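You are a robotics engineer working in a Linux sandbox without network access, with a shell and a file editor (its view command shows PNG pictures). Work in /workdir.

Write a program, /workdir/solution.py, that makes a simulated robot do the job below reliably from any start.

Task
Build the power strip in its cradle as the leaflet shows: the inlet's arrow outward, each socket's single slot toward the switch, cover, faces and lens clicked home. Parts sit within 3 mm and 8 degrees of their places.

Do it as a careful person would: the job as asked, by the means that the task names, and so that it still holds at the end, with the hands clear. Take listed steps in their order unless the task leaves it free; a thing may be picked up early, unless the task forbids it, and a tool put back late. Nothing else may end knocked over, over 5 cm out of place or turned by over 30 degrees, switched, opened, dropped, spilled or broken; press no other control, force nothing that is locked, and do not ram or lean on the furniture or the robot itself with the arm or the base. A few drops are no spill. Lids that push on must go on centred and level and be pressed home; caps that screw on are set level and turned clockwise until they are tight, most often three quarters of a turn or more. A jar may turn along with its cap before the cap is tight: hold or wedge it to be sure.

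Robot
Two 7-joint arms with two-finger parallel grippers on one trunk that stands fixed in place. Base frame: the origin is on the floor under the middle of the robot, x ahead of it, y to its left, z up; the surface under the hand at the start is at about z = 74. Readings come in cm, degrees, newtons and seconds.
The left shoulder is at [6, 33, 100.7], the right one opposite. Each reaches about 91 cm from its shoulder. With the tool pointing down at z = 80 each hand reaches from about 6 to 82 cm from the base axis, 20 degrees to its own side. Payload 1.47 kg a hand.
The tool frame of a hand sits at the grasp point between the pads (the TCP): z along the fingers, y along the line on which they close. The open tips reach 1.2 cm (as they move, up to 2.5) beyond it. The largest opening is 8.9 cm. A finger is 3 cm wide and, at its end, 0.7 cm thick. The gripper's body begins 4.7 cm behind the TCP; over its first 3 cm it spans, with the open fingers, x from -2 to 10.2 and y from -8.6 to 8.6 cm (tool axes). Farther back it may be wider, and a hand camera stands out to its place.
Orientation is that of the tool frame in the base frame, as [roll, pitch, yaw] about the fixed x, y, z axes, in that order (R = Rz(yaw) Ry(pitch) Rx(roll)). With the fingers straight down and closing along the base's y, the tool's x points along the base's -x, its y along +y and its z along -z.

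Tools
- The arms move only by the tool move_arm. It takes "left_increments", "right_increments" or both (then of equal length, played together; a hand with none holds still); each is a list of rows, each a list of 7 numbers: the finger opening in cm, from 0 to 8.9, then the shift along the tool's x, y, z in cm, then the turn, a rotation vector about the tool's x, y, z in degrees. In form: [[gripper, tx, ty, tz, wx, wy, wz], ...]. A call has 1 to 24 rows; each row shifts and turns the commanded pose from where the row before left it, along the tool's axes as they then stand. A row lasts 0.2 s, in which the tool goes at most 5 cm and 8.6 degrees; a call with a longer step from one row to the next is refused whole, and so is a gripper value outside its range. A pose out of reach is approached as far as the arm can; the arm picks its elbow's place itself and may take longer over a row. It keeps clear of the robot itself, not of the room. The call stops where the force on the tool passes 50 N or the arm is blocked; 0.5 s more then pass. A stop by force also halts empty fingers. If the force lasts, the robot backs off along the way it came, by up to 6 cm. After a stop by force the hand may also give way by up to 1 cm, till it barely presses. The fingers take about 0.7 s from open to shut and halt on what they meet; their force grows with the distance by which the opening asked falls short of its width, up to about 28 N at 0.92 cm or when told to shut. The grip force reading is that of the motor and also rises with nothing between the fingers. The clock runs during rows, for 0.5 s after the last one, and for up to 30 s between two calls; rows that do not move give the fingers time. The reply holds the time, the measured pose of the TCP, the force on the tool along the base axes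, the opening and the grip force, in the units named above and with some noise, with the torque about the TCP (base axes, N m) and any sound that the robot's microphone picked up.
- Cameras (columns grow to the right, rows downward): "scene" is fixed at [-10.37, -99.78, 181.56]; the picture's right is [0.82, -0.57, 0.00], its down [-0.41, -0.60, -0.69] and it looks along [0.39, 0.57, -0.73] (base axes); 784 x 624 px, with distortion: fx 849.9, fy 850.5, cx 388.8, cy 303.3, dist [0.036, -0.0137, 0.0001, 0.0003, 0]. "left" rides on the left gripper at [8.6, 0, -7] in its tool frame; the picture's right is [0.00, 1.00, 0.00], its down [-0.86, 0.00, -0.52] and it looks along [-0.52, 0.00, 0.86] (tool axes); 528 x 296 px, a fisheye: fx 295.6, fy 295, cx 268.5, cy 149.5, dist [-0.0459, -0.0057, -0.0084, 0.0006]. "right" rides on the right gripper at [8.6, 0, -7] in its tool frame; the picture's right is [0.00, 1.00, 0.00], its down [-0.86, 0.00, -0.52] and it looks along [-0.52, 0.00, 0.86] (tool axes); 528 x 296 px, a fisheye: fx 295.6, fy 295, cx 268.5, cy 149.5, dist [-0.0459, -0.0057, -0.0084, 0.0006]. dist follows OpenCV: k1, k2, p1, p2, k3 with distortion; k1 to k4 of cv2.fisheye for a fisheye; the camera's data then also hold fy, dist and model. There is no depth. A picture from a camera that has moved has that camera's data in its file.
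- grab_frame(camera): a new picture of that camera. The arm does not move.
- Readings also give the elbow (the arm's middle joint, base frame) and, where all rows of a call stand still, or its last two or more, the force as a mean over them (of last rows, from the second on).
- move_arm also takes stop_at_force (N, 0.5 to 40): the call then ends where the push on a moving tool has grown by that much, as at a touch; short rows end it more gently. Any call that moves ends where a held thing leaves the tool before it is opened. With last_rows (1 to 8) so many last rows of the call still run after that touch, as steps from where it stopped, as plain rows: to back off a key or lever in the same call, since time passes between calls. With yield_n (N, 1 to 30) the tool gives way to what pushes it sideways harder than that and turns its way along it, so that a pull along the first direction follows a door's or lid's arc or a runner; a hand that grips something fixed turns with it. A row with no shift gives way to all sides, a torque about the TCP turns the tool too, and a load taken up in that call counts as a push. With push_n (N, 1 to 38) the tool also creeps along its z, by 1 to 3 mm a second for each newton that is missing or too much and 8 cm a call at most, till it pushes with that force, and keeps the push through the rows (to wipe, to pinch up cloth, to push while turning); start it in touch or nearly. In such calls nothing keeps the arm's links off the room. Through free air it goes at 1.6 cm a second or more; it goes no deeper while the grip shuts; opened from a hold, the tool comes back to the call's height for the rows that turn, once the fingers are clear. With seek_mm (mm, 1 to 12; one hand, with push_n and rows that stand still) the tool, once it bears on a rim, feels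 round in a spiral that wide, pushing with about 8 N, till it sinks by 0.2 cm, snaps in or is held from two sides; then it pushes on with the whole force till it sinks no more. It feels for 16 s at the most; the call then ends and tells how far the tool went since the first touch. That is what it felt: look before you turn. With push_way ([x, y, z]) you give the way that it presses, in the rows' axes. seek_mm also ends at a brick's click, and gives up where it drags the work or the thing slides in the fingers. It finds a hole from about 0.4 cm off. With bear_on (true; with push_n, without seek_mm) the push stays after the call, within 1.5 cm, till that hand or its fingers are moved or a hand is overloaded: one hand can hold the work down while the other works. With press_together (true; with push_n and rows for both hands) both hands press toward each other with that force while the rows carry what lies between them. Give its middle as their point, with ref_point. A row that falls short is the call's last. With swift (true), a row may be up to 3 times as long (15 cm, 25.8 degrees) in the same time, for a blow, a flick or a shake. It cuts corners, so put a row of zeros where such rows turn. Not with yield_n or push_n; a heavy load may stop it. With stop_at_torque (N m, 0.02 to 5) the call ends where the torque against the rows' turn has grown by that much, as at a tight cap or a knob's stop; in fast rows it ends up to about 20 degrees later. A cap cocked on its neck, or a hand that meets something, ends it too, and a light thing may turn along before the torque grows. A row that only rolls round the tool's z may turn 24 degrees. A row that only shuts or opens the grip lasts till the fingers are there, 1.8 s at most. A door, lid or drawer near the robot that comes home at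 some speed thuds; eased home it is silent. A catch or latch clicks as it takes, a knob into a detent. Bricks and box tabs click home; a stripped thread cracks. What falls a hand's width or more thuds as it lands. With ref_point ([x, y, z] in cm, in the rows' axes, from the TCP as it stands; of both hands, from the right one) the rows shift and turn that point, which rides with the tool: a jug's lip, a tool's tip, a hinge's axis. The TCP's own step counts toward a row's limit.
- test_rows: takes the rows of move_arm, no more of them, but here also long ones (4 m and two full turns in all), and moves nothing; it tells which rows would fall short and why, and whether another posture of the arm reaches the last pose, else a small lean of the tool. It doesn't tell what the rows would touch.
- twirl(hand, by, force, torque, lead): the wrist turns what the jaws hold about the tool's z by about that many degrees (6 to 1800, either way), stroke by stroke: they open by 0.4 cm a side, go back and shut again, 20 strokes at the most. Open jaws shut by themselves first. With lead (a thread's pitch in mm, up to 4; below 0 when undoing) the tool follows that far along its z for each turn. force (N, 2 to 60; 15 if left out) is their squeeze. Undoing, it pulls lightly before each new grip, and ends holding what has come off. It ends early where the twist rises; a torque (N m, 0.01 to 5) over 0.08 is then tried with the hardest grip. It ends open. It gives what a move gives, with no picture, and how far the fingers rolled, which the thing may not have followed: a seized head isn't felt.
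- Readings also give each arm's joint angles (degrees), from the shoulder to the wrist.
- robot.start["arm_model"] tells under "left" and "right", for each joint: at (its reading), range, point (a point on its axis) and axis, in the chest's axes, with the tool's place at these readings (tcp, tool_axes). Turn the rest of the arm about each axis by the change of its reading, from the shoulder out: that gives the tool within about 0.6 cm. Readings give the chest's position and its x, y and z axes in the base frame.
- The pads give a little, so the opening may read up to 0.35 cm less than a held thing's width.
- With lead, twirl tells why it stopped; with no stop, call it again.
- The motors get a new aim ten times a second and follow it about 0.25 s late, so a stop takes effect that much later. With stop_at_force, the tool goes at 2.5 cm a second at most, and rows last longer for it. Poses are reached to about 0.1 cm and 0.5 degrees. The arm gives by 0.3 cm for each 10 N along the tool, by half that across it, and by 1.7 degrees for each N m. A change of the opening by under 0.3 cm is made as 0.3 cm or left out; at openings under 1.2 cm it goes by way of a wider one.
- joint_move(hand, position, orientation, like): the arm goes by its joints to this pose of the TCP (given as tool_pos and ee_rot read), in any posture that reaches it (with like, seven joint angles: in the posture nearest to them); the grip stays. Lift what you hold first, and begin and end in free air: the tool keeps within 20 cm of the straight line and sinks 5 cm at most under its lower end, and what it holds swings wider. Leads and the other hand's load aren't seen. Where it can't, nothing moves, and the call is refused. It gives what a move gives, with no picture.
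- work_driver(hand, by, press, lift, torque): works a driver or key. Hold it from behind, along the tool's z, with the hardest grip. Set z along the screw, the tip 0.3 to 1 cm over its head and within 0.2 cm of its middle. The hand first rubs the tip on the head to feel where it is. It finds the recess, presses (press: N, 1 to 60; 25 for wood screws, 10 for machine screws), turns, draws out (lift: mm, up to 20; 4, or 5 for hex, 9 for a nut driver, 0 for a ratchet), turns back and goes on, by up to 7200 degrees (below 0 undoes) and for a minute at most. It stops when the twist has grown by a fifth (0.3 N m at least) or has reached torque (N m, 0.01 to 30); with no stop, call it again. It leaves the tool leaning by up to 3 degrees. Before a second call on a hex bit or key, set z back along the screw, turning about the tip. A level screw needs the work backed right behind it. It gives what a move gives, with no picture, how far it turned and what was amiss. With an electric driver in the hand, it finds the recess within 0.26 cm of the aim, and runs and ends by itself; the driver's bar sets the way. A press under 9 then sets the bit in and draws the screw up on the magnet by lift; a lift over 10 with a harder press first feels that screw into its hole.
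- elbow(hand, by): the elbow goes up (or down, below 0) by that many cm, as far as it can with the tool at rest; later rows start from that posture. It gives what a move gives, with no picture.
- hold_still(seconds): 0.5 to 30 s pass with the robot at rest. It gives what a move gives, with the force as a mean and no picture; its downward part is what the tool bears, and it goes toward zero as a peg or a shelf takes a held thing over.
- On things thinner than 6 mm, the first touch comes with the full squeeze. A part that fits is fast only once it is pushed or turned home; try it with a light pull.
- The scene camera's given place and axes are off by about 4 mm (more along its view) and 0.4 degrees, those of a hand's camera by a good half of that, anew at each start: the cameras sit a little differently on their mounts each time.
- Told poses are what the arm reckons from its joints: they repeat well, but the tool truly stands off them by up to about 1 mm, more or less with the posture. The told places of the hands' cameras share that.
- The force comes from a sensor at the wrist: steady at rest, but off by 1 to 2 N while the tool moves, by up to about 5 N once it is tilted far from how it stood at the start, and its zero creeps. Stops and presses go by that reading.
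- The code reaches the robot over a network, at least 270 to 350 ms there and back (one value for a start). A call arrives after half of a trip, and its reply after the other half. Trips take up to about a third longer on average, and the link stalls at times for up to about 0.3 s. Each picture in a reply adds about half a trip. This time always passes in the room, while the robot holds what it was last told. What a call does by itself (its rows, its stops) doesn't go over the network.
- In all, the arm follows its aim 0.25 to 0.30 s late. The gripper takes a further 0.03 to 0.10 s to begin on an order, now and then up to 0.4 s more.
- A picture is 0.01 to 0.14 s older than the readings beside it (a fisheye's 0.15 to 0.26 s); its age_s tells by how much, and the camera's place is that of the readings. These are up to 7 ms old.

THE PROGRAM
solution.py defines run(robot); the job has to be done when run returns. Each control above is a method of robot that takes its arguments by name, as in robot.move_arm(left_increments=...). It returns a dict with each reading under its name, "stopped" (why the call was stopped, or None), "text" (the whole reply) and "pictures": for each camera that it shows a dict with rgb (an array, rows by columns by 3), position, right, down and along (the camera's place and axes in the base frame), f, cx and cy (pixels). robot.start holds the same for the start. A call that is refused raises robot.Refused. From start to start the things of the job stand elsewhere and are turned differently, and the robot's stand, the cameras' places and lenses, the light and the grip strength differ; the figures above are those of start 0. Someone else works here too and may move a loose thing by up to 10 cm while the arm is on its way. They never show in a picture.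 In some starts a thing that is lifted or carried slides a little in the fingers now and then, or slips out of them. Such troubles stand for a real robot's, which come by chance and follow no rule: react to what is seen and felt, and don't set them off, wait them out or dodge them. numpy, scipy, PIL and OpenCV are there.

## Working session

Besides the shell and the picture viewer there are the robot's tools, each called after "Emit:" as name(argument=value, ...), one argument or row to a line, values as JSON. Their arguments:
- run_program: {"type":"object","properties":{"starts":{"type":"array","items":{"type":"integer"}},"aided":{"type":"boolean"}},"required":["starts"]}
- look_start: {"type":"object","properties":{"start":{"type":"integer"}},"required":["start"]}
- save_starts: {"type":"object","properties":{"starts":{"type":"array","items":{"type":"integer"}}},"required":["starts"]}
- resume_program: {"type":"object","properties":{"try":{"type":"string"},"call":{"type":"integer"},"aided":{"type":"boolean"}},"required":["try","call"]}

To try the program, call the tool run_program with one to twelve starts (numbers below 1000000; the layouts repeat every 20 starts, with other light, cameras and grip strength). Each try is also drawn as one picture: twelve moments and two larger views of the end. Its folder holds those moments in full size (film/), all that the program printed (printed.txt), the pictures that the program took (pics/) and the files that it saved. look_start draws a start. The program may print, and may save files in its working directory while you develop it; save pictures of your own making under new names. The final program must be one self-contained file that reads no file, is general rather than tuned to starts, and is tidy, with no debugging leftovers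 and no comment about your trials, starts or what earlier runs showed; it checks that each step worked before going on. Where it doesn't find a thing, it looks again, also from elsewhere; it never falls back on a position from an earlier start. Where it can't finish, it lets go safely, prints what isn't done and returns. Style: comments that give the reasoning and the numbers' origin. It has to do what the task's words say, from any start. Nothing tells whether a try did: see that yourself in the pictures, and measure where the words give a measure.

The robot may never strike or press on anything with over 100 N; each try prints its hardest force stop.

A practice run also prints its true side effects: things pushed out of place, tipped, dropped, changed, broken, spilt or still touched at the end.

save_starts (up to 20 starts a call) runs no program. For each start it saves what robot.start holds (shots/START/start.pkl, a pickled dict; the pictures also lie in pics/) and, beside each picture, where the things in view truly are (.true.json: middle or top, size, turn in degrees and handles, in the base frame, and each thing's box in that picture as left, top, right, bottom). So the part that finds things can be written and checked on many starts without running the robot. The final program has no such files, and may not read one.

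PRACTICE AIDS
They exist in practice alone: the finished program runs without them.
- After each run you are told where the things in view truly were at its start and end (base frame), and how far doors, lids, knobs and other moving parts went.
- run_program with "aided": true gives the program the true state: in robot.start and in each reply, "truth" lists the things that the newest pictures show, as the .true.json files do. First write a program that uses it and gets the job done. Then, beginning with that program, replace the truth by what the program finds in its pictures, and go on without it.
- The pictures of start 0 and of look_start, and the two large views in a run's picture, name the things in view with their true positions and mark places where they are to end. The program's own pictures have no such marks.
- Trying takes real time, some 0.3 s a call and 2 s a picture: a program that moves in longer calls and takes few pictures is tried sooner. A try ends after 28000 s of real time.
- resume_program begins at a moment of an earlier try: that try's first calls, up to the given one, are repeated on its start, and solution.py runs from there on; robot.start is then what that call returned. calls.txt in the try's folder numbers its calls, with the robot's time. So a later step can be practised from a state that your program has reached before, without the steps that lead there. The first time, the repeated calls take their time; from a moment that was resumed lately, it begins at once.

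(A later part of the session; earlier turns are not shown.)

```bash
cd /workdir && cat src/a_base.py src/b_vision.py
```

```text
import collections
import contextlib
import copy
import functools
import itertools

import cv2
import numpy as np
from scipy import ndimage
from scipy.spatial import ConvexHull
from scipy.spatial.transform import Rotation

# --------------------------------------------------------------------------------------------------
# Poses are 4 x 4 matrices; lengths are in cm and angles in degrees.
# --------------------------------------------------------------------------------------------------

inv = np.linalg.inv
norm = np.linalg.norm


def shift(x=0.0, y=0.0, z=0.0):
    T = np.eye(4)
    T[:3, 3] = x, y, z
    return T


def turn(x=0.0, y=0.0, z=0.0):
    """The pose turned by a rotation vector."""
    T = np.eye(4)
    T[:3, :3] = cv2.Rodrigues(np.radians(np.array([x, y, z], float)))[0]
    return T


def twist(v):
    """Six numbers (shift, rotation vector) as a pose."""
    return shift(*v[:3]) @ turn(*v[3:])


def untwist(T):
    return np.r_[T[:3, 3], Rotation.from_matrix(T[:3, :3]).as_rotvec(degrees=True)]


def apply(T, points):
    return np.asarray(points, float) @ T[:3, :3].T + T[:3, 3]


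def wrap(angle):
    return (angle + 180.0) % 360.0 - 180.0


def heading(T):
    """The turn about the vertical, read from the y axis, which a lean of the tool leaves level."""
    return np.degrees(np.arctan2(-T[0, 1], T[1, 1]))


def tool_pose(position, yaw, lean=0.0):
    """Fingers down. At yaw 0 the camera is on the -x side; a lean above 0 lifts it over the tips."""
    return shift(*position) @ turn(z=yaw) @ turn(y=180.0 + lean)


def lean_of(T):
    R = (turn(z=-heading(T)) @ T)[:3, :3]
    return np.degrees(np.arctan2(-R[0, 2], -R[2, 2]))


# --------------------------------------------------------------------------------------------------
# Seeing: the edges of a known shape are fitted to the edges in the pictures
# --------------------------------------------------------------------------------------------------

def box(sx, sy, z0, z1, x=0.0, y=0.0, bevel=(0, 0, 0, 0), bevel_height=0.0):
    """The corners of a box; bevel draws its top in on the -x, +x, -y and +y side."""
    xs, ys = (x - sx / 2, x + sx / 2), (y - sy / 2, y + sy / 2)
    top = itertools.product((xs[0] + bevel[0], xs[1] - bevel[1]), (ys[0] + bevel[2], ys[1] - bevel[3]), (z1,))
    return np.array(list(itertools.product(xs, ys, (z0, z1 - bevel_height))) + list(top))


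def drum(radius, z0, z1, sides=20):
    a = np.arange(sides) * 2 * np.pi / sides
    return np.array([(radius * np.cos(t), radius * np.sin(t), z) for t in a for z in (z0, z1)])


def hidden(planes, eye, points):
    """Which points lie behind or inside one of the convex solids given by their planes (solids, n, 4)."""
    at_points = planes[..., :3] @ points.T.astype(np.float32) + planes[..., 3:]
    rate = (planes[..., :3] @ eye.astype(np.float32) + planes[..., 3])[..., None] - at_points
    cross = -at_points / np.where(np.abs(rate) < 1e-6, 1e-6, rate)
    enter = np.where(rate <= -1e-6, cross, 0).max(1)
    leave = np.where(rate > -1e-6, cross, 1).min(1)
    return (enter < leave).any(0)


class Shape:
    """Convex solids, and points along their edges and round the polygons printed on the first one."""

    def __init__(self, solids, prints=(), step=0.15, plain=(), rounding=0.0):
        """Solids numbered in plain only hide things; rounding is the radius of the first solid's edges."""
        self.solids, self.prints, self.settings = solids, prints, (step, plain, rounding)
        corners = np.vstack(solids)
        self.low, self.high = corners.min(0), corners.max(0)
        hulls = [ConvexHull(s) for s in solids]
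        faces = [np.unique(h.equations.round(5), axis=0) for h in hulls]
        most = max(map(len, faces))
        planes = np.array([np.vstack([f] + [f[:1]] * (most - len(f))) for f in faces], np.float32)
        self.planes = planes + np.float32([0, 0, 0, 0.012])  # drawn in, so that no edge hides itself
        self.bounds = np.float32([np.c_[np.vstack([np.eye(3), -np.eye(3)]), np.r_[-self.high, self.low]]])
        edges = []
        for p in prints:
            out = faces[0][np.argmax(faces[0] @ np.append(p.mean(0), 1)), :3]
            edges += [(a, b, out, out, -1) for a, b in zip(p, np.roll(p, 1, 0))]
        for k, h in enumerate(hulls):
            for i, j in zip(np.repeat(np.arange(len(h.simplices)), 3), h.neighbors.ravel()):
                n1, n2 = h.equations[i, :3], h.equations[j, :3]
                if i < j and n1 @ n2 < 0.9999 and k not in plain:
                    edges.append((*h.points[np.intersect1d(h.simplices[i], h.simplices[j])], n1, n2, k))
        rows = []
        for number, (a, b, n1, n2, k) in enumerate(edges):
            length = norm(b - a)
            margin = min(0.08, length / 2)  # corners are blurred
            n = max(int((length - 2 * margin) / step) + 1, 3 * (k < 0))
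            for t in margin + (np.arange(n) + 0.5) / n * (length - 2 * margin):
                rows.append(np.r_[a + (b - a) * t / length, (b - a) / length, n1, n2, k, number])
        rows = np.array(rows).reshape(-1, 14)
        # Where an edge runs in or along another solid there is no line to be seen.
        inside = (planes[..., :3] @ rows[:, :3].T + planes[..., 3:]).max(1) < 0.01
        rows = rows[(inside.sum(0) <= 1) | (rows[:, 12] < 0)]
        self.points, self.tangents, self.side1, self.side2 = np.split(rows[:, :12], 4, axis=1)
        self.edge_number = rows[:, 13].astype(int)
        self.rounding = rounding * (rows[:, 12:13] == 0)
        # The facets of a round thing show only at its outline.
        self.smooth = ((self.side1 * self.side2).sum(1) > 0.9) & (rows[:, 12] >= 0)

    def placed(self, T):
        return Shape([apply(T, s) for s in self.solids], [apply(T, p) for p in self.prints], *self.settings)

    def visible(self, eye):
        """The edge points seen from eye (in the shape's own frame): their numbers and where they show."""
        sight = eye - self.points
        front1, front2 = (sight * self.side1).sum(1) > 0, (sight * self.side2).sum(1) > 0
        index = np.flatnonzero(np.where(self.smooth, front1 != front2, front1 | front2))
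        index = index[~hidden(self.planes, eye, self.points[index])]
        # A rounded edge shows where the sight line grazes it, or else half way round.
        corner = (self.side1 + self.side2)[index]
        graze = np.cross(self.tangents[index], sight[index])
        graze *= np.sign((graze * corner).sum(1, keepdims=True))
        out = np.where((front1 != front2)[index, None], graze, corner)
        out /= norm(out, axis=1, keepdims=True) + 1e-9
        return index, self.points[index] + self.rounding[index] * (out - corner)

    def distances(self, points, enough=2.0):
        """How far outside the points (in the shape's own frame) lie, up to enough."""
        near = ((points > self.low - enough) & (points < self.high + enough)).all(1)
        away = np.full(len(points), enough)
        away[near] = (self.planes[..., :3] @ points[near].T.astype(np.float32) + self.planes[..., 3:]).max(1).min(0)
        return np.minimum(away, enough)


def gap(a, pose_a, b, pose_b):
    """The room between two shapes, up to 2 cm; below zero where they cut into each other."""
    T = inv(pose_a) @ pose_b
    return min(a.distances(apply(T, b.points)).min(), b.distances(apply(inv(T), a.points)).min())


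def sample(image, uv):
    """The image's values at pixel places of any shape."""
    flat = uv.reshape(-1, 2).astype(np.float32)
    grid = np.resize(flat, (len(flat) // 256 + 1, 256, 2))
    values = cv2.remap(image, grid, None, cv2.INTER_LINEAR, borderMode=cv2.BORDER_REPLICATE)
    return values.reshape(grid.shape[0] * 256, -1)[:len(flat)].reshape(uv.shape[:-1] + image.shape[2:])


UNLIKELY = 0.008  # the support that a fit must gain to stray by one standard deviation


def clearness(contrast):
    """From 0 for the grain of a picture (2 grey levels a pixel) to 1 for any plain edge."""
    return np.clip((contrast - 2.0) / 10.0, 0, 1)


def told_pose(picture):
    T = shift(*picture["position"])
    T[:3, :3] = Rotation.from_matrix(np.array([picture["right"], picture["down"], picture["along"]]).T).as_matrix()
    return T


class View:
    """One picture. arm.lens is the error of the camera's told place, which calibrating finds."""

    def __init__(self, picture, arm):
        self.arm, self.data = arm, picture
        self.rgb = np.asarray(picture["rgb"])[..., :3]
        self.image = cv2.GaussianBlur(self.rgb.astype(np.float32), (0, 0), 0.6)
        self.told = told_pose(picture)
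        self.tool = self.told @ inv(arm.mount)
        self.fingers = finger_shape(round(arm.width, 1))
        self.screens = [(self.fingers, self.tool)]  # what may stand in front of the thing looked at

    @property
    def pose(self):
        return self.told @ twist(self.arm.lens)

    def pixels(self, q):
        """Points in the camera's frame to pixels, by OpenCV's fisheye model."""
        c, k = self.data, self.data["dist"]
        r = np.hypot(q[..., 0], q[..., 1]) + 1e-9
        a = np.minimum(np.arctan2(r, q[..., 2]), 1.35)  # the polynomial turns back beyond that
        b = a * a
        s = a * (1 + b * (k[0] + b * (k[1] + b * (k[2] + b * k[3])))) / r
        return np.stack([q[..., 0] * s * c["f"] + c["cx"], q[..., 1] * s * c["fy"] + c["cy"]], -1)

    def project(self, points):
        return self.pixels(apply(inv(self.pose), points))

    def within(self, uv, margin=4):
        rows, columns = self.rgb.shape[:2]
        return ((uv > margin) & (uv < (columns - 1 - margin, rows - 1 - margin))).all(-1)

    def behind(self, things):
        """The same view, knowing that these things hide what lies behind them."""
        view = copy.copy(self)
        view.screens = self.screens + [(t.kind.shape, t.pose) for t in things]
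        return view

    def screened(self, points):
        """Which points (base frame) are behind the screens."""
        behind = np.zeros(len(points), bool)
        eye = self.pose[:3, 3]
        for shape, pose in self.screens:
            back = inv(pose)
            local, local_eye = apply(back, points), apply(back, eye)
            near = np.flatnonzero(hidden(shape.bounds, local_eye, local) & ~behind)
            behind[near] = hidden(shape.planes, local_eye, local[near])
        return behind

    def slopes(self, uv, normal, reach):
        """How steeply the colour changes along each normal, at every half pixel within reach."""
        steps = np.arange(-2 * int(np.ceil(reach)) - 1, 2 * int(np.ceil(reach)) + 2) / 2
        along = normal[:, ::-1] * (1, -1)
        line = uv[:, None] + steps[None, :, None] * normal[:, None]
        profile = sum(sample(self.image, line + s * along[:, None]) for s in (-1.0, 0.0, 1.0)) / 3
        return steps[1:-1], norm(profile[:, 2:] - profile[:, :-2], axis=-1)

    def edge_offsets(self, uv, normal, reach):
        """How far along each normal the likeliest edge lies (pixels), and its contrast."""
        steps, slope = self.slopes(uv, normal, reach + 1)
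        before, peak, after = slope[:, :-2], slope[:, 1:-1], slope[:, 2:]
        merit = np.sqrt(peak) * np.exp(-(steps[1:-1] / reach) ** 2) * ((peak >= before) & (peak > after))
        best = (np.arange(len(uv)), merit.argmax(1))
        bend = np.minimum(before[best] - 2 * peak[best] + after[best], -1e-6)
        offset = steps[1:-1][best[1]] + np.clip(0.25 * (before[best] - after[best]) / bend, -0.5, 0.5)
        return offset, peak[best] * (merit[best] > 0)

    def likely_offsets(self, uv, normal, moves):
        """Up to four unlike ways to move the points together onto edges, the best first.

        moves holds their pixels per standard deviation of each unknown. Thin walls have edges side by
        side, where the nearest is often the wrong one, so many moves are drawn and the best are improved.
        """
        ways, sizes, _ = np.linalg.svd(moves, full_matrices=False)
        moves = (ways * sizes)[:, sizes > 0.2 * np.sqrt(len(uv))]
        some = slice(None, None, len(uv) // 250 + 1)
        steps, slope = self.slopes(uv[some], normal[some], min(45.0, 3 + 2.5 * norm(moves, axis=1).max()))
        peaks = clearness(slope) * (slope >= ndimage.maximum_filter1d(slope, 3))
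        random = np.random.default_rng(0)
        tries = np.zeros((1, moves.shape[1]))
        for count, scatter, blur in ((3000, 1.0, 2.0), (40, 0.25, 1.3), (40, 0.08, 1.0)):
            field = np.max([np.roll(peaks, i, 1) * np.exp(-(i / 2 / blur) ** 2) for i in range(-6, 7)], axis=0)
            near = tries + scatter * random.standard_normal((count, *tries.shape))
            near[0] = tries
            index = np.clip(np.rint(2 * (near @ moves[some].T - steps[0])).astype(int), 0, len(steps) - 1)
            merit = field[np.arange(len(field)), index].mean(-1) - UNLIKELY * (near ** 2).sum(-1)
            if len(tries) == 1:
                tries = near[np.argsort(-merit[:, 0])[:30], 0]
            else:
                tries = near[merit.argmax(0), np.arange(30)][np.argsort(-merit.max(0))]
        found = []
        for offsets in tries @ moves.T:
            if all(np.abs(offsets - other).max() > 2.5 for other in found):
                found.append(offsets)
        return found[:4]


def seen_edges(view, shape, in_camera):
    """The shape's edge points that the view shows: numbers, places, pixels and normals in the picture."""
    index, local = shape.visible(inv(in_camera)[:3, 3])
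    points = apply(in_camera, local)
    uv = view.pixels(points)
    along = view.pixels(points + 0.01 * shape.tangents[index] @ in_camera[:3, :3].T) - uv
    length = norm(along, axis=1)
    keep = view.within(uv) & (length * norm(points, axis=1) > 0.003 * view.data["f"])  # not seen end on
    keep[keep] = ~view.screened(apply(view.pose, points[keep]))
    return index[keep], local[keep], uv[keep], along[keep, ::-1] * (1, -1) / length[keep, None]


def support(view, uv, normal):
    """For each point: 1 where a clear edge runs through it, down to 0."""
    if len(uv) == 0:
        return np.zeros(0)
    offset, contrast = view.edge_offsets(uv, normal, 2)
    return clearness(contrast) * np.exp(-offset ** 2)


def linearised(terms, x):
    """For each picture: its view, the edge points' pixels and normals, and how they move with x."""
    for _, group in itertools.groupby(terms, lambda term: id(term[0].image)):
        rows = []
        for view, shape, place in group:
            T = place(x)
            _, local, uv, normal = seen_edges(view, shape, T)
            if len(uv):
                moved = np.array([apply(place(x + dx), local) for dx in np.eye(len(x)) * 1e-3])
                rows.append((uv, normal, ((view.pixels(moved) - uv) * normal).sum(-1).T * 1e3))
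        if rows:
            yield (view, *map(np.vstack, zip(*rows)))


def stepped(x, spread, J, miss, weight, scales):
    """One step of least squares that heeds the less a point, the farther it stays beyond the scale."""
    step = np.zeros(len(x))
    for scale in scales:
        w = weight / (1 + ((miss - J @ step) / scale) ** 2) ** 2
        step = np.linalg.solve(J.T @ (J * w[:, None]) + np.diag(spread ** -2.0), J.T @ (w * miss) - x / spread ** 2)
    return x + step


def refined(terms, spread, x):
    """From x to the nearest edges. Gives the new x and the mean support."""
    for reach in (2.5, 1.5, 1.5):
        seen = [(J, *view.edge_offsets(uv, normal, reach)) for view, uv, normal, J in linearised(terms, x)]
        if not seen:
            return x, 0.0
        J, miss, contrast = map(np.concatenate, zip(*seen))
        weight, last = clearness(contrast), x
        x = stepped(x, spread, J, miss, weight, [0.35 * reach] * 4)
    return x, (weight * np.exp(-(miss - J @ (x - last)) ** 2)).mean()


def fit_edges(terms, spread, search=True):
    """Find the numbers x that lay the shapes' edges on the pictures' edges; gives x and the mean support.

    Each term is (view, shape, function from x to the shape's pose in the camera's frame); spread is how
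    far each number is expected from zero.
    """
    spread = np.asarray(spread, float)
    starts = [np.zeros(len(spread))]
    seen = list(linearised(terms, starts[0])) if search else []
    for misses in zip(*(view.likely_offsets(uv, normal, J * spread) for view, uv, normal, J in seen)):
        starts.append(stepped(starts[0], spread, np.vstack([s[3] for s in seen]), np.concatenate(misses),
                              1.0, (100, 8, 4, 2)))
    fits = [refined(terms, spread, x) for x in starts]
    return max(fits, key=lambda fit: fit[1] - UNLIKELY * ((fit[0] / spread) ** 2).sum())
```

```bash
cd /workdir && cat src/c_parts.py src/d_find.py
```

```text
# --------------------------------------------------------------------------------------------------
# The kit. Sizes were taken from hand-camera pictures of the parts. A part's frame has z = 0 at its
# foot and x along the finished strip, with the switch end at -x.
# --------------------------------------------------------------------------------------------------

TABLE, LIGHT, DARK, RED, AMBER, GREEN, TAKEN = 1, 2, 4, 8, 16, 32, 64  # colour classes, as bits
PITCH, SOCKETS = 5.2, (-2.6, 2.6, 7.8, 13.0)
INLET_X, SWITCH_X, LAMP_X = -14.2, -10.2, -6.8
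RAIL_X, RAIL_Y = 5.01, 1.9
PLATE, FLOOR, RIM, LID = 0.75, 0.3, 1.1, 3.1  # heights of the cradle's plate, the shell's floor and rim, the cover
SIDES = (-1, 1)


def walls(sx, sy, thick, z0, z1, x=0.0):
    """Four walls round a pocket of sx by sy."""
    return ([box(thick, sy + 2 * thick, z0, z1, x + s * (sx + thick) / 2) for s in SIDES]
            + [box(sx + 2 * thick, thick, z0, z1, x, s * (sy + thick) / 2) for s in SIDES])


def patch(sx, sy, z, x=0.0, y=0.0, angle=0.0):
    """The corners of a rectangle on a level face."""
    corners = [(u * sx / 2, v * sy / 2, 0) for u, v in ((-1, -1), (1, -1), (1, 1), (-1, 1))]
    return apply(shift(x, y, z) @ turn(z=angle), corners)


class Kind:
    """One sort of thing: its edges, its coloured patches, and how it can be taken.

    It is looked for where its telltale colours show. turns is how many ways round it looks the same.
    A grip is (turn of the hand from closing along the part's y, width between the pads, height of the
    fingertips over its foot, place along its x); spare grips serve only to bring it nearer.
    """

    def __init__(self, name, shape, paint, telltale=None, count=1, turns=2, grips=(), spare_grips=()):
        self.name, self.shape, self.paint, self.telltale = name, shape, paint, telltale or paint[0][1]
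        self.count, self.turns, self.grips, self.spare_grips = count, turns, list(grips), list(spare_grips)
        self.size = shape.high - shape.low
        self.length = float(self.size.max())
        self.middle = (shape.high + shape.low) / 2
        self.part, self.lie = self, np.eye(4)  # the kind that it is when upright, and that one's pose in this
        self.toppled = []  # the ways in which it may come to lie after a fall, each a kind of its own

    def may_topple(self, tilt, turns, angles):
        """Add a way to lie. angles are the turns of a hand whose lean can tip it toward its feet."""
        corners = apply(tilt, np.vstack(self.shape.solids))
        low, high = corners.min(0), corners.max(0)
        lie, size = shift(*-(low + high)[:2] / 2, -low[2]) @ tilt, high - low

        def grip(angle):
            return angle, size[1 - angle // 90 % 2], max(0.1, min(size[2] / 2 - 0.1, 0.25), size[2] - 2.0), 0

        kind = Kind("toppled " + self.name, self.shape.placed(lie), [(apply(lie, c), colour) for c, colour in self.paint],
                    self.telltale, turns=turns, grips=[grip(a) for a in angles],
                    spare_grips=[grip(90)] * (90 not in angles and self.length < 9))
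        kind.part, kind.lie = self, lie
        self.toppled.append(kind)


def cradle_kind():
    plate, mark = box(38.0, 9.2, 0, PLATE), patch(1.17, 0.77, PLATE, -10.0, -4.0)
    guides = [box(0.6, 6.8, PLATE, 1.45, s * 16.35, 0, (0.2 * (s > 0), 0.2 * (s < 0), 0, 0), 0.2) for s in SIDES]
    guides += [box(4.75, 0.55, PLATE, 1.45, s * 13.88, u * 3.125, (0, 0, 0.2 * (u > 0), 0.2 * (u < 0)), 0.2)
               for s in SIDES for u in SIDES]
    shape = Shape([plate] + guides, [mark], step=0.3, rounding=0.08)
    return Kind("cradle", shape, [(plate, LIGHT)] + [(g, DARK | LIGHT) for g in guides] + [(mark, RED)], turns=1)


def shell_kind():
    solids = [box(31.9, 5.5, 0.05, FLOOR)] + walls(31.4, 5.0, 0.3, 0.1, RIM)
    pockets = [(2.26, 3.06, 0.82, INLET_X), (2.06, 2.66, 1.04, SWITCH_X), (1.08, 2.28, 1.4, LAMP_X)]
    for sx, sy, top, x in pockets + [(3.05, 2.66, 0.72, x) for x in SOCKETS]:
        solids += walls(sx, sy, 0.23, 0.1, top, x)
    for s in SIDES:
        solids += [box(1.22, 0.24, 0.2, 1.8, x, s * 2.37) for x in (-8.6, 5.4)]  # the cover's catches
        solids += [box(0.82, 0.19, 0.2, RIM, x, s * RAIL_Y + u * 0.345) for x in (0.0, 10.4) for u in SIDES]
        solids += [box(0.21, 0.56, 0.2, RIM, RAIL_X + u * 10.17, s * RAIL_Y) for u in SIDES]
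        solids += [box(0.35, 0.35, 0.2, 1.8, u * 15.43, s * 2.34) for u in SIDES]
    return Kind("shell", Shape(solids, step=0.3, plain=[0]), [(box(32.0, 5.6, 0, RIM), LIGHT)], turns=1,
                grips=[(0, 5.6, 0.2, x) for x in (0.0, -2.0, 2.0, -4.5, 4.5)])


def cover_kind():
    body = box(32.0, 5.6, 0, LID)
    holes = [patch(3.6, 3.2, LID, x) for x in SOCKETS]
    holes += [patch(0.92, 0.92, LID, LAMP_X), patch(2.19, 2.78, LID, SWITCH_X)]
    paint = [(body, LIGHT)] + [(h, TABLE | DARK) for h in holes]
    return Kind("cover", Shape([body], holes, step=0.3, rounding=0.3), paint, turns=1,
                grips=[(0, 5.6, 1.2, x) for x in (0.0, -2.0, 2.0, -4.5, 4.5)])


def plain_kind(name, paint, prints=(), rounding=0.0, **more):
    """A thing whose coloured solids are all there is to its shape."""
    solids = [corners for corners, _ in paint if np.ptp(corners[:, 2]) > 0]
    return Kind(name, Shape(solids, prints, step=0.3 if np.ptp(solids[0][:, 0]) > 9 else 0.12, rounding=rounding),
                paint, **more)


METAL = AMBER | DARK | GREEN  # brass mirrors the table from the side
ARROW = np.array([(-0.77, 0, 3.0), (0.65, -0.66, 3.0), (0.65, 0.66, 3.0)])
SLOTS = [patch(0.89, 0.26, 1.48, -0.79)] + [patch(0.89, 0.26, 1.48, 0.51, s * 0.75, -30 * s) for s in SIDES]
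COPPER = [patch(1.2, 0.4, 1.7, x) for x in (-7.8, -2.6, 2.6, 7.8)]  # over a rail's top edge, 0.9 cm down its sides
COPPER += [patch(1.2, 0.9, s * 0.2, x, 1.25)[:, [0, 2, 1]] for x in (-7.8, -2.6, 2.6, 7.8) for s in SIDES]
ON_REST = [shift(0, s * RAIL_Y, 0.4) for s in SIDES]

CRADLE, SHELL, COVER = cradle_kind(), shell_kind(), cover_kind()
# A rail is taken beside the shell's catch at its middle, and no deeper than the shell's rim allows.
RAIL = plain_kind("rail", [(box(20.0, 0.4, 0, 1.7), METAL)], COPPER, telltale=AMBER, count=2,
                  grips=[(0, 0.4, 0.95, x) for x in (-2.2, 2.2, -2.8, 2.8)])
REST = plain_kind("rail rest", [(box(10.0, 5.55, 0, 0.42), METAL)]
                  + [(box(1.2, 5.6, 0.42, 1.08, s * 4.4), METAL) for s in SIDES])
RACK = plain_kind("rails on their rest", REST.paint + [(apply(T, RAIL.paint[0][0]), METAL) for T in ON_REST],
                  telltale=AMBER)
INLET = plain_kind("inlet", [(box(2.2, 3.0, 0, 3.0), DARK), (ARROW, LIGHT)], [ARROW], turns=1,
                   grips=[(90, 2.2, 1.6, 0), (0, 3.0, 1.6, 0)])
SWITCH = plain_kind("switch", [(box(2.0, 2.6, 0, 4.03, 0, 0, (0.2,) * 4, 0.2), DARK), (box(1.5, 2.1, 4.03, 4.4), RED)],
                    telltale=DARK | RED, grips=[(0, 2.6, 2.2, 0), (90, 2.0, 2.4, 0)])
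RESISTOR = plain_kind("resistor", [(drum(0.5, -1.0, 1.0)[:, [0, 2, 1]] + (0, 0, 0.5), RED)],
                      grips=[(90, 1.0, 0.27, 0)], spare_grips=[(0, 3.8, 0.15, 0)])
BLOCK = plain_kind("contact block", [(box(3.0, 2.6, 0, 1.7), DARK | AMBER)]
                   + [(w, DARK) for w in walls(1.68, 2.22, 0.2, 1.7, 2.04)] + [(box(1.0, 2.68, 0.7, 1.6), METAL)],
                   telltale=DARK, count=4, grips=[(90, 3.0, 0.85, 0), (0, 2.65, 0.5, 0)])
SHUTTER = plain_kind("shutter", [(box(1.41, 2.01, 0.05, 1.2, 0, 0, (0.15,) * 4, 0.17), AMBER)], count=4,
                     grips=[(0, 2.0, 0.55, 0), (90, 1.4, 0.55, 0)])
FACE = plain_kind("socket face", [(box(4.42, 4.2, 0.63, 1.48), LIGHT), (box(3.5, 3.1, 0, 0.63), LIGHT | DARK)], SLOTS,
                  rounding=0.18, count=4, turns=1, grips=[(0, 4.2, 0.87, 0), (90, 4.4, 0.87, 0)])
LENS = plain_kind("lens", [(drum(0.755, 0.64, 1.44), GREEN), (drum(0.41, 0, 0.64), GREEN | DARK)], turns=12,
                  grips=[(a, 1.5, 0.8, 0) for a in range(0, 180, 30)])
SMALL_KINDS = (INLET, SWITCH, RESISTOR, BLOCK, SHUTTER, FACE, LENS)
RAIL.may_topple(turn(x=90), 1, [0])
for part in (INLET, SWITCH, BLOCK, SHUTTER, FACE, LENS):
    for side in range(0, 360 // part.turns, 90):
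        part.may_topple(turn(y=-90) @ turn(z=side), 1, [0])  # on a side, with its foot toward +x
    part.may_topple(turn(x=180), part.turns, range(0, 360, 90))  # on its head


class Thing:
    def __init__(self, kind, pose, seen_from=0.0):
        self.kind, self.pose = kind, pose
        self.seen_from = seen_from  # how far off the camera was that told what it is; 0 if that is certain
        self.might_be = None  # the kind of part, missing and perhaps toppled, that it could be mistaken for
        self.loose = kind is not CRADLE

    @property
    def middle(self):
        return apply(self.pose, self.kind.middle)

    def moved(self, x):
        """Its pose after a shift and a turn about its middle (six numbers, base axes)."""
        return shift(*self.middle) @ twist(x) @ shift(*-self.middle) @ self.pose


# --------------------------------------------------------------------------------------------------
# The hand, in the tool's frame. Sizes are the task's, filled in from the other hand's pictures.
# --------------------------------------------------------------------------------------------------

def tip_reach(width):
    """How far the tips stand beyond the TCP: they swing on 5.47 cm links (found by touch)."""
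    return 2.54 - 5.47 + np.sqrt(5.47 ** 2 - (width / 2 - 0.95) ** 2)


def finger_solids(width, more=0.0):
    """Pad, rib and links of both fingers, all grown by more."""
    tip, solids = tip_reach(width), []
    for s in SIDES:
        def slab(wide, inner, outer, z):
            return [(x * (wide + more), s * (width / 2 + y), tip + z + more)
                    for x in SIDES for y in (inner - more, outer + more)]
        solids += [slab(1.5, 0, 0.68, 0) + slab(1.5, 0, 0.68, -4.5),
                   slab(1.2, 0.6, 1.3, -1.0) + slab(1.2, 0.6, 1.3, -4.5),
                   slab(1.9, 0.1, 1.6, -3.9) + slab(1.9, -0.3, 5.2 - 0.12 * width, -6.6)]
    return [np.array(s) for s in solids]


@functools.lru_cache(None)
def finger_shape(width):
    """What the fingers hide from the camera, with a margin for its blur and its mounting."""
    return Shape(finger_solids(width, 0.15), step=0.5)


@functools.lru_cache(None)
def hand_shape(width):
    body = [box(4.0, 17.2, -9.0, -5.2), box(7.2, 11.2, -14.0, -4.7), box(3.0, 6.0, -14.0, -9.0, -5.0),
            box(7.0, 5.0, -11.0, -5.2, 6.8), box(10.0, 10.0, -30.0, -14.0)]
    return Shape(finger_solids(width) + body, step=0.4)


# --------------------------------------------------------------------------------------------------
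# Finding things: their coloured outlines are tried on a picture that is laid out on the table top
# --------------------------------------------------------------------------------------------------

def balanced(image):
    """Without its colour cast; the blue table top serves as the grey card."""
    blue = image[(image[..., 2] > 1.5 * image[..., 0]) & (image[..., 2] > 50)]
    return image * (np.float32([57, 92, 129]) / np.median(blue, 0)) if len(blue) > 3000 else image


def colour_classes(image, darkest_light=88):
    """One class for each pixel."""
    image = balanced(image)
    r, g, b = image.transpose(2, 0, 1)
    tests = [(b > 1.5 * r) & (b > 1.15 * g) & (b > 62), (r > 1.85 * g) & (r > 70), (g > 1.4 * r) & (g > 1.15 * b),
             (r > 1.45 * b) & (g > 1.15 * b), image.max(2) < darkest_light]
    labels = np.select(tests, [TABLE, RED, GREEN, AMBER, DARK], LIGHT).astype(np.uint8)
    fringe = (labels == LIGHT) & grown(labels == TABLE, 2)  # a strong colour blurred into the blue looks grey
    for colour in (RED, GREEN, AMBER):
        labels[fringe & grown(labels == colour, 1)] = colour
    return labels


def grown(mask, pixels):
    size = 2 * int(round(pixels)) + 1
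    return cv2.dilate(mask.astype(np.uint8), cv2.getStructuringElement(cv2.MORPH_ELLIPSE, (size, size))) > 0


NO_EDGE = 0.2  # support under this speaks against an edge
Match = collections.namedtuple("Match", "gain share table in_view free thing")


class TopView:
    """A view's colour classes as a camera in its place would see them looking straight down.

    Columns go along the base's x, rows along its y; 0 stands for what the picture does not show.
    """
    HALF, FOCAL = 330, 220.0  # pixels; sight lines flatter than 34 degrees are left out

    def __init__(self, view, level, outline=None):
        self.view, self.level, self.eye = view, level, view.pose[:3, 3]
        self.scale = self.FOCAL / (self.eye[2] - level)  # pixels to the cm on the table
        labels = colour_classes(view.image)
        for solid in view.fingers.solids:
            corners = view.project(apply(view.tool, solid)).astype(np.int32)
            cv2.fillConvexPoly(labels, cv2.convexHull(corners), 0)
        labels[grown(labels == 0, 4)] = 0
        grid = np.dstack(np.meshgrid(*[np.arange(2 * self.HALF)] * 2))
        uv = view.project(self.on_table(grid)).astype(np.float32)
        self.labels = cv2.remap(labels, uv, None, cv2.INTER_NEAREST)
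        if outline is not None:  # beyond it, the floor and the table's wooden rim have colours of the kit
            inside = np.zeros(self.labels.shape, np.uint8)
            cv2.fillConvexPoly(inside, self.cast(np.insert(outline, 2, level, axis=1)).astype(np.int32), 1)
            self.labels[(inside == 0) & (self.labels & (LIGHT | DARK | AMBER) > 0)] = TAKEN

    def on_table(self, pixels):
        xy = (np.asarray(pixels) - self.HALF) / self.scale + self.eye[:2]
        return np.concatenate([xy, np.full_like(xy[..., :1], self.level)], -1)

    def cast(self, points):
        d = points - self.eye
        return d[..., :2] / np.maximum(-d[..., 2:], 1.0) * self.FOCAL + self.HALF

    def paint(self, thing, step=1, margin=0):
        """The thing's colours as they should show, at every step-th pixel, and where that patch begins."""
        solids = [apply(thing.pose, corners) for corners, _ in thing.kind.paint]
        shadows = [self.cast(s) for s in solids]
        low = np.floor(np.vstack(shadows).min(0)).astype(int) - margin * step
        size = ((np.vstack(shadows).max(0) - low) // step).astype(int) + margin + 2
        fine = np.zeros(3 * size[::-1], np.uint8)
        eye = apply(inv(thing.pose), self.eye)
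        for n, ((corners, colour), shadow) in enumerate(zip(thing.kind.paint, shadows)):
            behind = n > 0 and hidden(thing.kind.shape.planes[:1], eye, corners.mean(0)[None])[0]
            layer = np.zeros_like(fine)
            cv2.fillConvexPoly(layer, cv2.convexHull(((shadow - low) * 48 / step + 16).astype(np.int32)), 1, shift=4)
            fine[(layer > 0) & ((fine == 0) | (not behind))] = colour
        return fine[1::3, 1::3], low

    def covers(self, thing):
        return norm(thing.middle - self.eye) < 2.2 * (self.eye[2] - self.level) + thing.kind.length / 2

    def take(self, thing):
        """Mark the thing's pixels as accounted for."""
        if self.covers(thing):
            patch, low = self.paint(thing, margin=8)
            rows, columns = np.nonzero(grown(patch > 0, min(8, 1 + 0.25 * self.scale)))
            rows, columns = (np.clip(a, 0, 2 * self.HALF - 1) for a in (rows + low[1], columns + low[0]))
            self.labels[rows, columns] = np.where(self.labels[rows, columns] > TABLE, TAKEN, self.labels[rows, columns])

    def match(self, thing, radius=0.0, detail=6.0):
        """Slide the thing by up to radius to where its colours fit best, at about detail pixels to the cm.

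        gain is the cm2 of the right colour less those of a wrong one, and share that as a part of its
        outline. in_view is the part of it that the picture covers; table is the part of that, and free the
        part of its rim, where the table shows.
        """
        step = max(1, int(round(self.scale / detail)))
        rim = 1 + int(0.4 * self.scale / step + thing.kind.length / 25)
        patch, low = self.paint(thing, step, rim + 3)
        slack = int(np.ceil(radius * self.scale / step))
        window = np.c_[step * np.eye(2), low - slack * step], [n + 2 * slack for n in patch.shape[::-1]]
        seen = cv2.warpAffine(self.labels, *window, flags=cv2.INTER_NEAREST | cv2.WARP_INVERSE_MAP)
        known = (seen > 0) & (seen != TAKEN)

        def tally(values, mask):
            return cv2.matchTemplate(values.astype(np.float32), mask.astype(np.float32), cv2.TM_CCORR)

        # Colour that goes on past the outline counts against the thing; its marks count double.
        ring, main = grown(patch > 0, rim) & (patch == 0), thing.kind.paint[0][1]
        gain = -0.5 * tally(known & (seen != TABLE), ring)
        for colour in {colour for _, colour in thing.kind.paint}:
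            gain += tally(known * np.where(seen & colour > 0, 1, -1), patch == colour) * (1 if colour & (main | TABLE) else 2)
        row, column = np.unravel_index(gain.argmax(), gain.shape)
        there = seen[row:row + patch.shape[0], column:column + patch.shape[1]]
        per_cm = self.FOCAL / (self.eye[2] - thing.middle[2]) / step
        pose = shift((column - slack) / per_cm, (row - slack) / per_cm) @ thing.pose
        area = max(((patch > 0) & (there != TAKEN)).sum(), 0.5 * (patch > 0).sum(), 1)
        beyond = there[grown(patch > 0, rim + 2) & ~ring & (patch == 0)]
        body, outline = there[(patch > 0) & (patch & TABLE == 0)], (patch > 0) | ring
        return Match(gain[row, column] / per_cm ** 2, gain[row, column] / area,
                     (body == TABLE).sum() / max((body > 0).sum(), 1), (there[outline] > 0).sum() / max(outline.sum(), 1),
                     np.isin(beyond[beyond > 0], (TABLE, TAKEN)).sum() / max((beyond > 0).sum(), 1),
                     Thing(thing.kind, pose, norm(thing.middle - self.eye)))

    def best_match(self, kind, pixel):
        """The best of all turns of a thing of that kind near the pixel: coarsely first, then finely."""
        long = kind.length > 9
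        spot = self.on_table(pixel)
        spot += (self.eye - spot) * kind.middle[2] / (self.eye[2] - self.level)
        thing = Thing(kind, shift(spot[0], spot[1], self.level))
        pitch = 6.0 if long else 20.0
        rounds = [(np.arange(0, 180, pitch), *((9.0, 1.7) if long else (2.5, 4.0))), ((0, 180), 7.0 if long else 0.6, 4.0),
                  (np.arange(-2, 3) * pitch / 3, 0.6, 4.0 if long else 7.0)]
        for turns, slide, detail in rounds:
            turned = [Thing(kind, thing.moved([0, 0, 0, 0, 0, a])) for a in turns]
            best = max((self.match(t, slide, detail * max(1, 3.5 / kind.length)) for t in turned), key=lambda m: m.gain)
            thing = best.thing
            if best.share < 0.2 or best.free < 0.3:
                break
        return best

    def seeds(self, kinds):
        """Places on the table where a colour is not accounted for, with the kinds that could be there."""
        found = []
        for colour in (LIGHT, DARK, AMBER, RED, GREEN):
            blobs = cv2.morphologyEx((self.labels == colour).astype(np.uint8), cv2.MORPH_OPEN, np.ones((2, 2)))
            count, number, stats, _ = cv2.connectedComponentsWithStats(blobs)
            areas = stats[:, cv2.CC_STAT_AREA] / self.scale ** 2
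            for n in np.flatnonzero(areas[1:] > 0.7) + 1:
                pixels = np.argwhere(number == n)[:, ::-1]
                fits = [k for k in kinds if k.telltale & colour and (areas[n] > 4 if k.length > 9 else areas[n] < 70)]
                for group, cell in (([k for k in fits if k.length > 9], 14.0), ([k for k in fits if k.length < 9], 6.0)):
                    # A large patch may be several things that touch, so it is tried piece by piece.
                    pieces = np.ceil((np.ptp(pixels, axis=0) + 1) / (cell * self.scale))
                    index = ((pixels - pixels.min(0)) * pieces // (np.ptp(pixels, axis=0) + 1)) @ (1, 100)
                    for i in np.unique(index) if group else ():
                        found.append((areas[n] + 1e4 * (cell > 9), colour, pixels[index == i], group))
        return [f[1:] for f in sorted(found, key=lambda f: -f[0])]

    def find(self, kinds):
        """The things of these kinds that lie wholly in view and are not yet accounted for."""
        things = []
        for colour, pixels, group in self.seeds(kinds):
            pixels = pixels[self.labels[pixels[:, 1], pixels[:, 0]] == colour]
            if len(pixels) < 0.7 * self.scale ** 2:
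                continue
            matches = [self.best_match(kind, pixels.mean(0)) for kind in group]
            matches = sorted((m for m in matches if min(m.share, m.free) > 0.3), key=lambda m: -m.gain)
            long = group[0].length > 9
            for match in matches[:1 + long]:  # shell and cover have the same outline
                if all(np.greater((match.share, match.in_view, match.free), (0.6, 0.92, 0.75) if long else (0.3, 0.98, 0.55))):
                    thing = sharpened([match.thing], [self.view])
                    edges = edge_support(self.view, thing)
                    dbg_find(self.view, thing, match, edges)  #D
                    # The less sure the colours are, the more of the edges have to be there.
                    if len(edges) > 12 and edges.mean() > max(0.35, (1.3 if long else 1.0) - match.share):
                        things.append(thing)
                        self.take(thing)
                        break
        return things


def fit_thing(thing, view, slack=0.35, height=0.0):
    """The thing moved so that its edges lie on the picture's: its ends by about slack, and height in z."""
    yaw, tilt = np.minimum(8.0, np.degrees(1.4 * np.array([slack, height]) / thing.kind.length))
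    back = inv(view.pose)
    x, _ = fit_edges([(view, thing.kind.shape, lambda x: back @ thing.moved(x))],
                     np.maximum([slack, slack, height, tilt, tilt, yaw], 1e-4))
    fitted = Thing(thing.kind, thing.moved(x), thing.seen_from)
    if thing.kind.length < 9:
        return fitted
    # Long edges say nothing of where a thing is along them, and its marks repeat with the sockets.
    if cross_support(view, fitted)[1] < 0.55:
        pixel = norm(fitted.middle - view.pose[:3, 3]) / view.data["f"]
        fitted = best_slide(fitted, view, np.arange(-PITCH / 2, PITCH / 2, pixel))
    return best_slide(fitted, view, PITCH * np.array([-2, -1, 1, 2])) if thing.kind in (SHELL, COVER) else fitted


def best_slide(thing, view, slides):
    """The thing slid along itself by one of these, if the edges across it speak clearly for that."""
    slid = [Thing(thing.kind, thing.pose @ shift(by), thing.seen_from) for by in slides]
    return max(slid + [thing], key=lambda t: cross_support(view, t)[0] + 1.5 * (t is thing))


def cross_support(view, thing):
    """For the edges across a long thing: what they speak for it in all, and their mean support."""
    index, _, uv, normal = seen_edges(view, thing.kind.shape, inv(view.pose) @ thing.pose)
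    across = np.abs(thing.kind.shape.tangents[index, 0]) < 0.5
    points = support(view, uv[across], normal[across])
    return (points - NO_EDGE).sum(), points.sum() / max(len(points), 1)


def edge_support(view, thing):
    return support(view, *seen_edges(view, thing.kind.shape, inv(view.pose) @ thing.pose)[2:])


def shows(view, thing):
    """Whether the picture has the thing's edges: a true fit scores 0.5 to 0.9, a false one under 0.3.

    A contact block is black on black within its outline, and scores less in the hand's shadow.
    """
    points = edge_support(view, thing)
    return len(points) > 12 and points.mean() > (0.28 if thing.kind.part is BLOCK else 0.38)


def shows_lengthwise(view, thing):
    """The same, and not slid along itself: from near by a rail's ends and copper bands give 5 or more."""
    return shows(view, thing) and (thing.kind is not RAIL or cross_support(view, thing)[0] > 3)


def sharpened(things, views):
    """The likeliest of the things in its likeliest turn, fitted to the first view.

    Outlines hardly tell turns and ways to lie apart, but pockets, holes, slots, bevels and the arrow do.
    Pictures from several sides are taken close by, where a true edge is plain and more is asked of it.
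    """
    tries, least = [], NO_EDGE if len(views) == 1 else 0.5
    for thing in things:
        for angle in range(0, 360 // thing.kind.turns, 180 if thing.kind.length > 9 else 90):
            first = fit_thing(Thing(thing.kind, thing.moved([0, 0, 0, 0, 0, angle]), thing.seen_from), views[0])
            fits = [first] + [fit_thing(first, view) for view in views[1:]]
            tries.append((sum((edge_support(*pair) - least).sum() for pair in zip(views, fits)), first))
    dbg_tries(tries, views)  #D
    return max(tries, key=lambda pair: pair[0])[1]


# --------------------------------------------------------------------------------------------------
# Finding a part that has fallen on other things, where it may lie at any height and tilt
# --------------------------------------------------------------------------------------------------

def colour_mask(view, part):
    """The pixels that could belong to the part, with the marks on it closed over."""
    mask = colour_classes(view.image, 105) & (part.paint[0][1] | part.telltale) > 0
    if part is FACE:  # bluer and darker than the cover
        red, _, blue = balanced(view.image).transpose(2, 0, 1)
        mask &= (blue > 1.045 * red) & (blue < 205)
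    return (~grown(~grown(mask, 3), 3)).astype(np.float32)


def filling_poses(size, inside, outside, cell):
    """Unlike poses, the best first, in which a box of that size has much of one field inside it and little
    of the other just outside it. Many are drawn at random, and the best are improved by ever smaller steps.
    """
    random = np.random.default_rng(0)
    skin = random.uniform(-1, 1, (60, 3))
    skin /= np.abs(skin).max(1, keepdims=True)
    layers = ((inside, size / 4, 0.3), (inside, size / 2 - 0.2, 1.0), (outside, size / 2 + 0.3, -0.6))

    def merit(x):
        back = Rotation.from_rotvec(-x[:, 3:], degrees=True).as_matrix()
        return sum(weight * ndimage.map_coordinates(field, (x[:, None, :3] + skin * half @ back).T / cell, order=0).mean(0)
                   for field, half, weight in layers)

    core = ndimage.uniform_filter(inside, int(size.min() / cell)).ravel().clip(1e-3) ** 6
    centres = np.unravel_index(random.choice(len(core), 20000, p=core / core.sum()), inside.shape)
    x = np.c_[np.transpose(centres) * cell, Rotation.random(20000, 0).as_rotvec(degrees=True)]
    score = merit(x)
    for keep, scatter in [(2000, 0.4)] * 5 + [(500, 0.25)] * 20 + [(200, 0.1)] * 30:
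        best = np.argsort(-score)[:keep]
        x, score = x[best], score[best]
        near = x + scatter * np.repeat([1, 45], 3) * random.standard_normal(x.shape)
        better = merit(near)
        x, score = np.where((better > score)[:, None], near, x), np.maximum(better, score)
    poses = []
    for T in map(twist, x[np.argsort(-score)]):
        if all(norm((T - U)[:3, 3]) > 0.6 or np.abs(np.diag(inv(T) @ U)).min() < 0.95 for U in poses):
            poses.append(T)
    return poses


def fit_freely(thing, views, slack=0.25):
    """The thing shifted and tilted every way to lie on the edges in all the views, and what they speak for it."""
    terms = [(view, thing.kind.shape, lambda x, back=inv(view.pose): back @ thing.moved(x)) for view in views]
    fitted = Thing(thing.kind, thing.moved(fit_edges(terms, slack * np.repeat([1, 32], 3))[0]))
    return fitted, sum((edge_support(view, fitted) - 0.3).sum() for view in views)


def find_stray(part, views, centre, things):
    """The part anywhere within 12 cm of a point on the table, or None.

    It is in the space that has its colour from every side and that no known thing fills.
    """
    cell, cells = 0.2, (120, 120, 50)
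    corner = centre - (12, 12, 0.6)
    grid = corner + cell * np.indices(cells).reshape(3, -1).T
    pixels = [view.project(grid) for view in views]
    seen = [view.within(uv) for view, uv in zip(views, pixels)]
    votes = sum(within * sample(colour_mask(view, part), uv) for view, uv, within in zip(views, pixels, seen))
    coloured = (votes / np.maximum(sum(seen), len(views) - 1)) ** 3
    filled = grid[:, 2] < centre[2]
    for thing in things:
        filled |= thing.kind.shape.distances(apply(inv(thing.pose), grid), 0.1) < 0
    fields = [ndimage.gaussian_filter(np.where(filled, value, coloured).reshape(cells), 0.7) for value in (-0.5, 0)]
    views = [view.behind(things) for view in views]
    flips = [turn(), turn(x=180), turn(y=180), turn(z=180)][:2 if part.turns > 1 else 4]
    fits = [fit_freely(Thing(part, shift(*corner) @ T @ flip @ shift(*-part.middle)), views)
            for T in filling_poses(part.size, *fields, cell)[:20] for flip in flips]
    fits += [fit_freely(thing, views, 0.4) for thing, _ in sorted(fits, key=lambda fit: -fit[1])[:5]]
    fits = [fit for fit in fits if all(gap(t.kind.shape, t.pose, part.shape, fit[0].pose) > -0.3 for t in things)]
    best, _ = max(fits, key=lambda fit: fit[1], default=(None, 0))
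    dbg("stray", best and (best.middle, np.degrees(np.arccos(best.pose[2, 2])), _, [edge_support(v, best).mean().round(2).item() for v in views]))  #D
    return best if best and 2 * sum(shows(view, best) for view in views) >= len(views) else None
```

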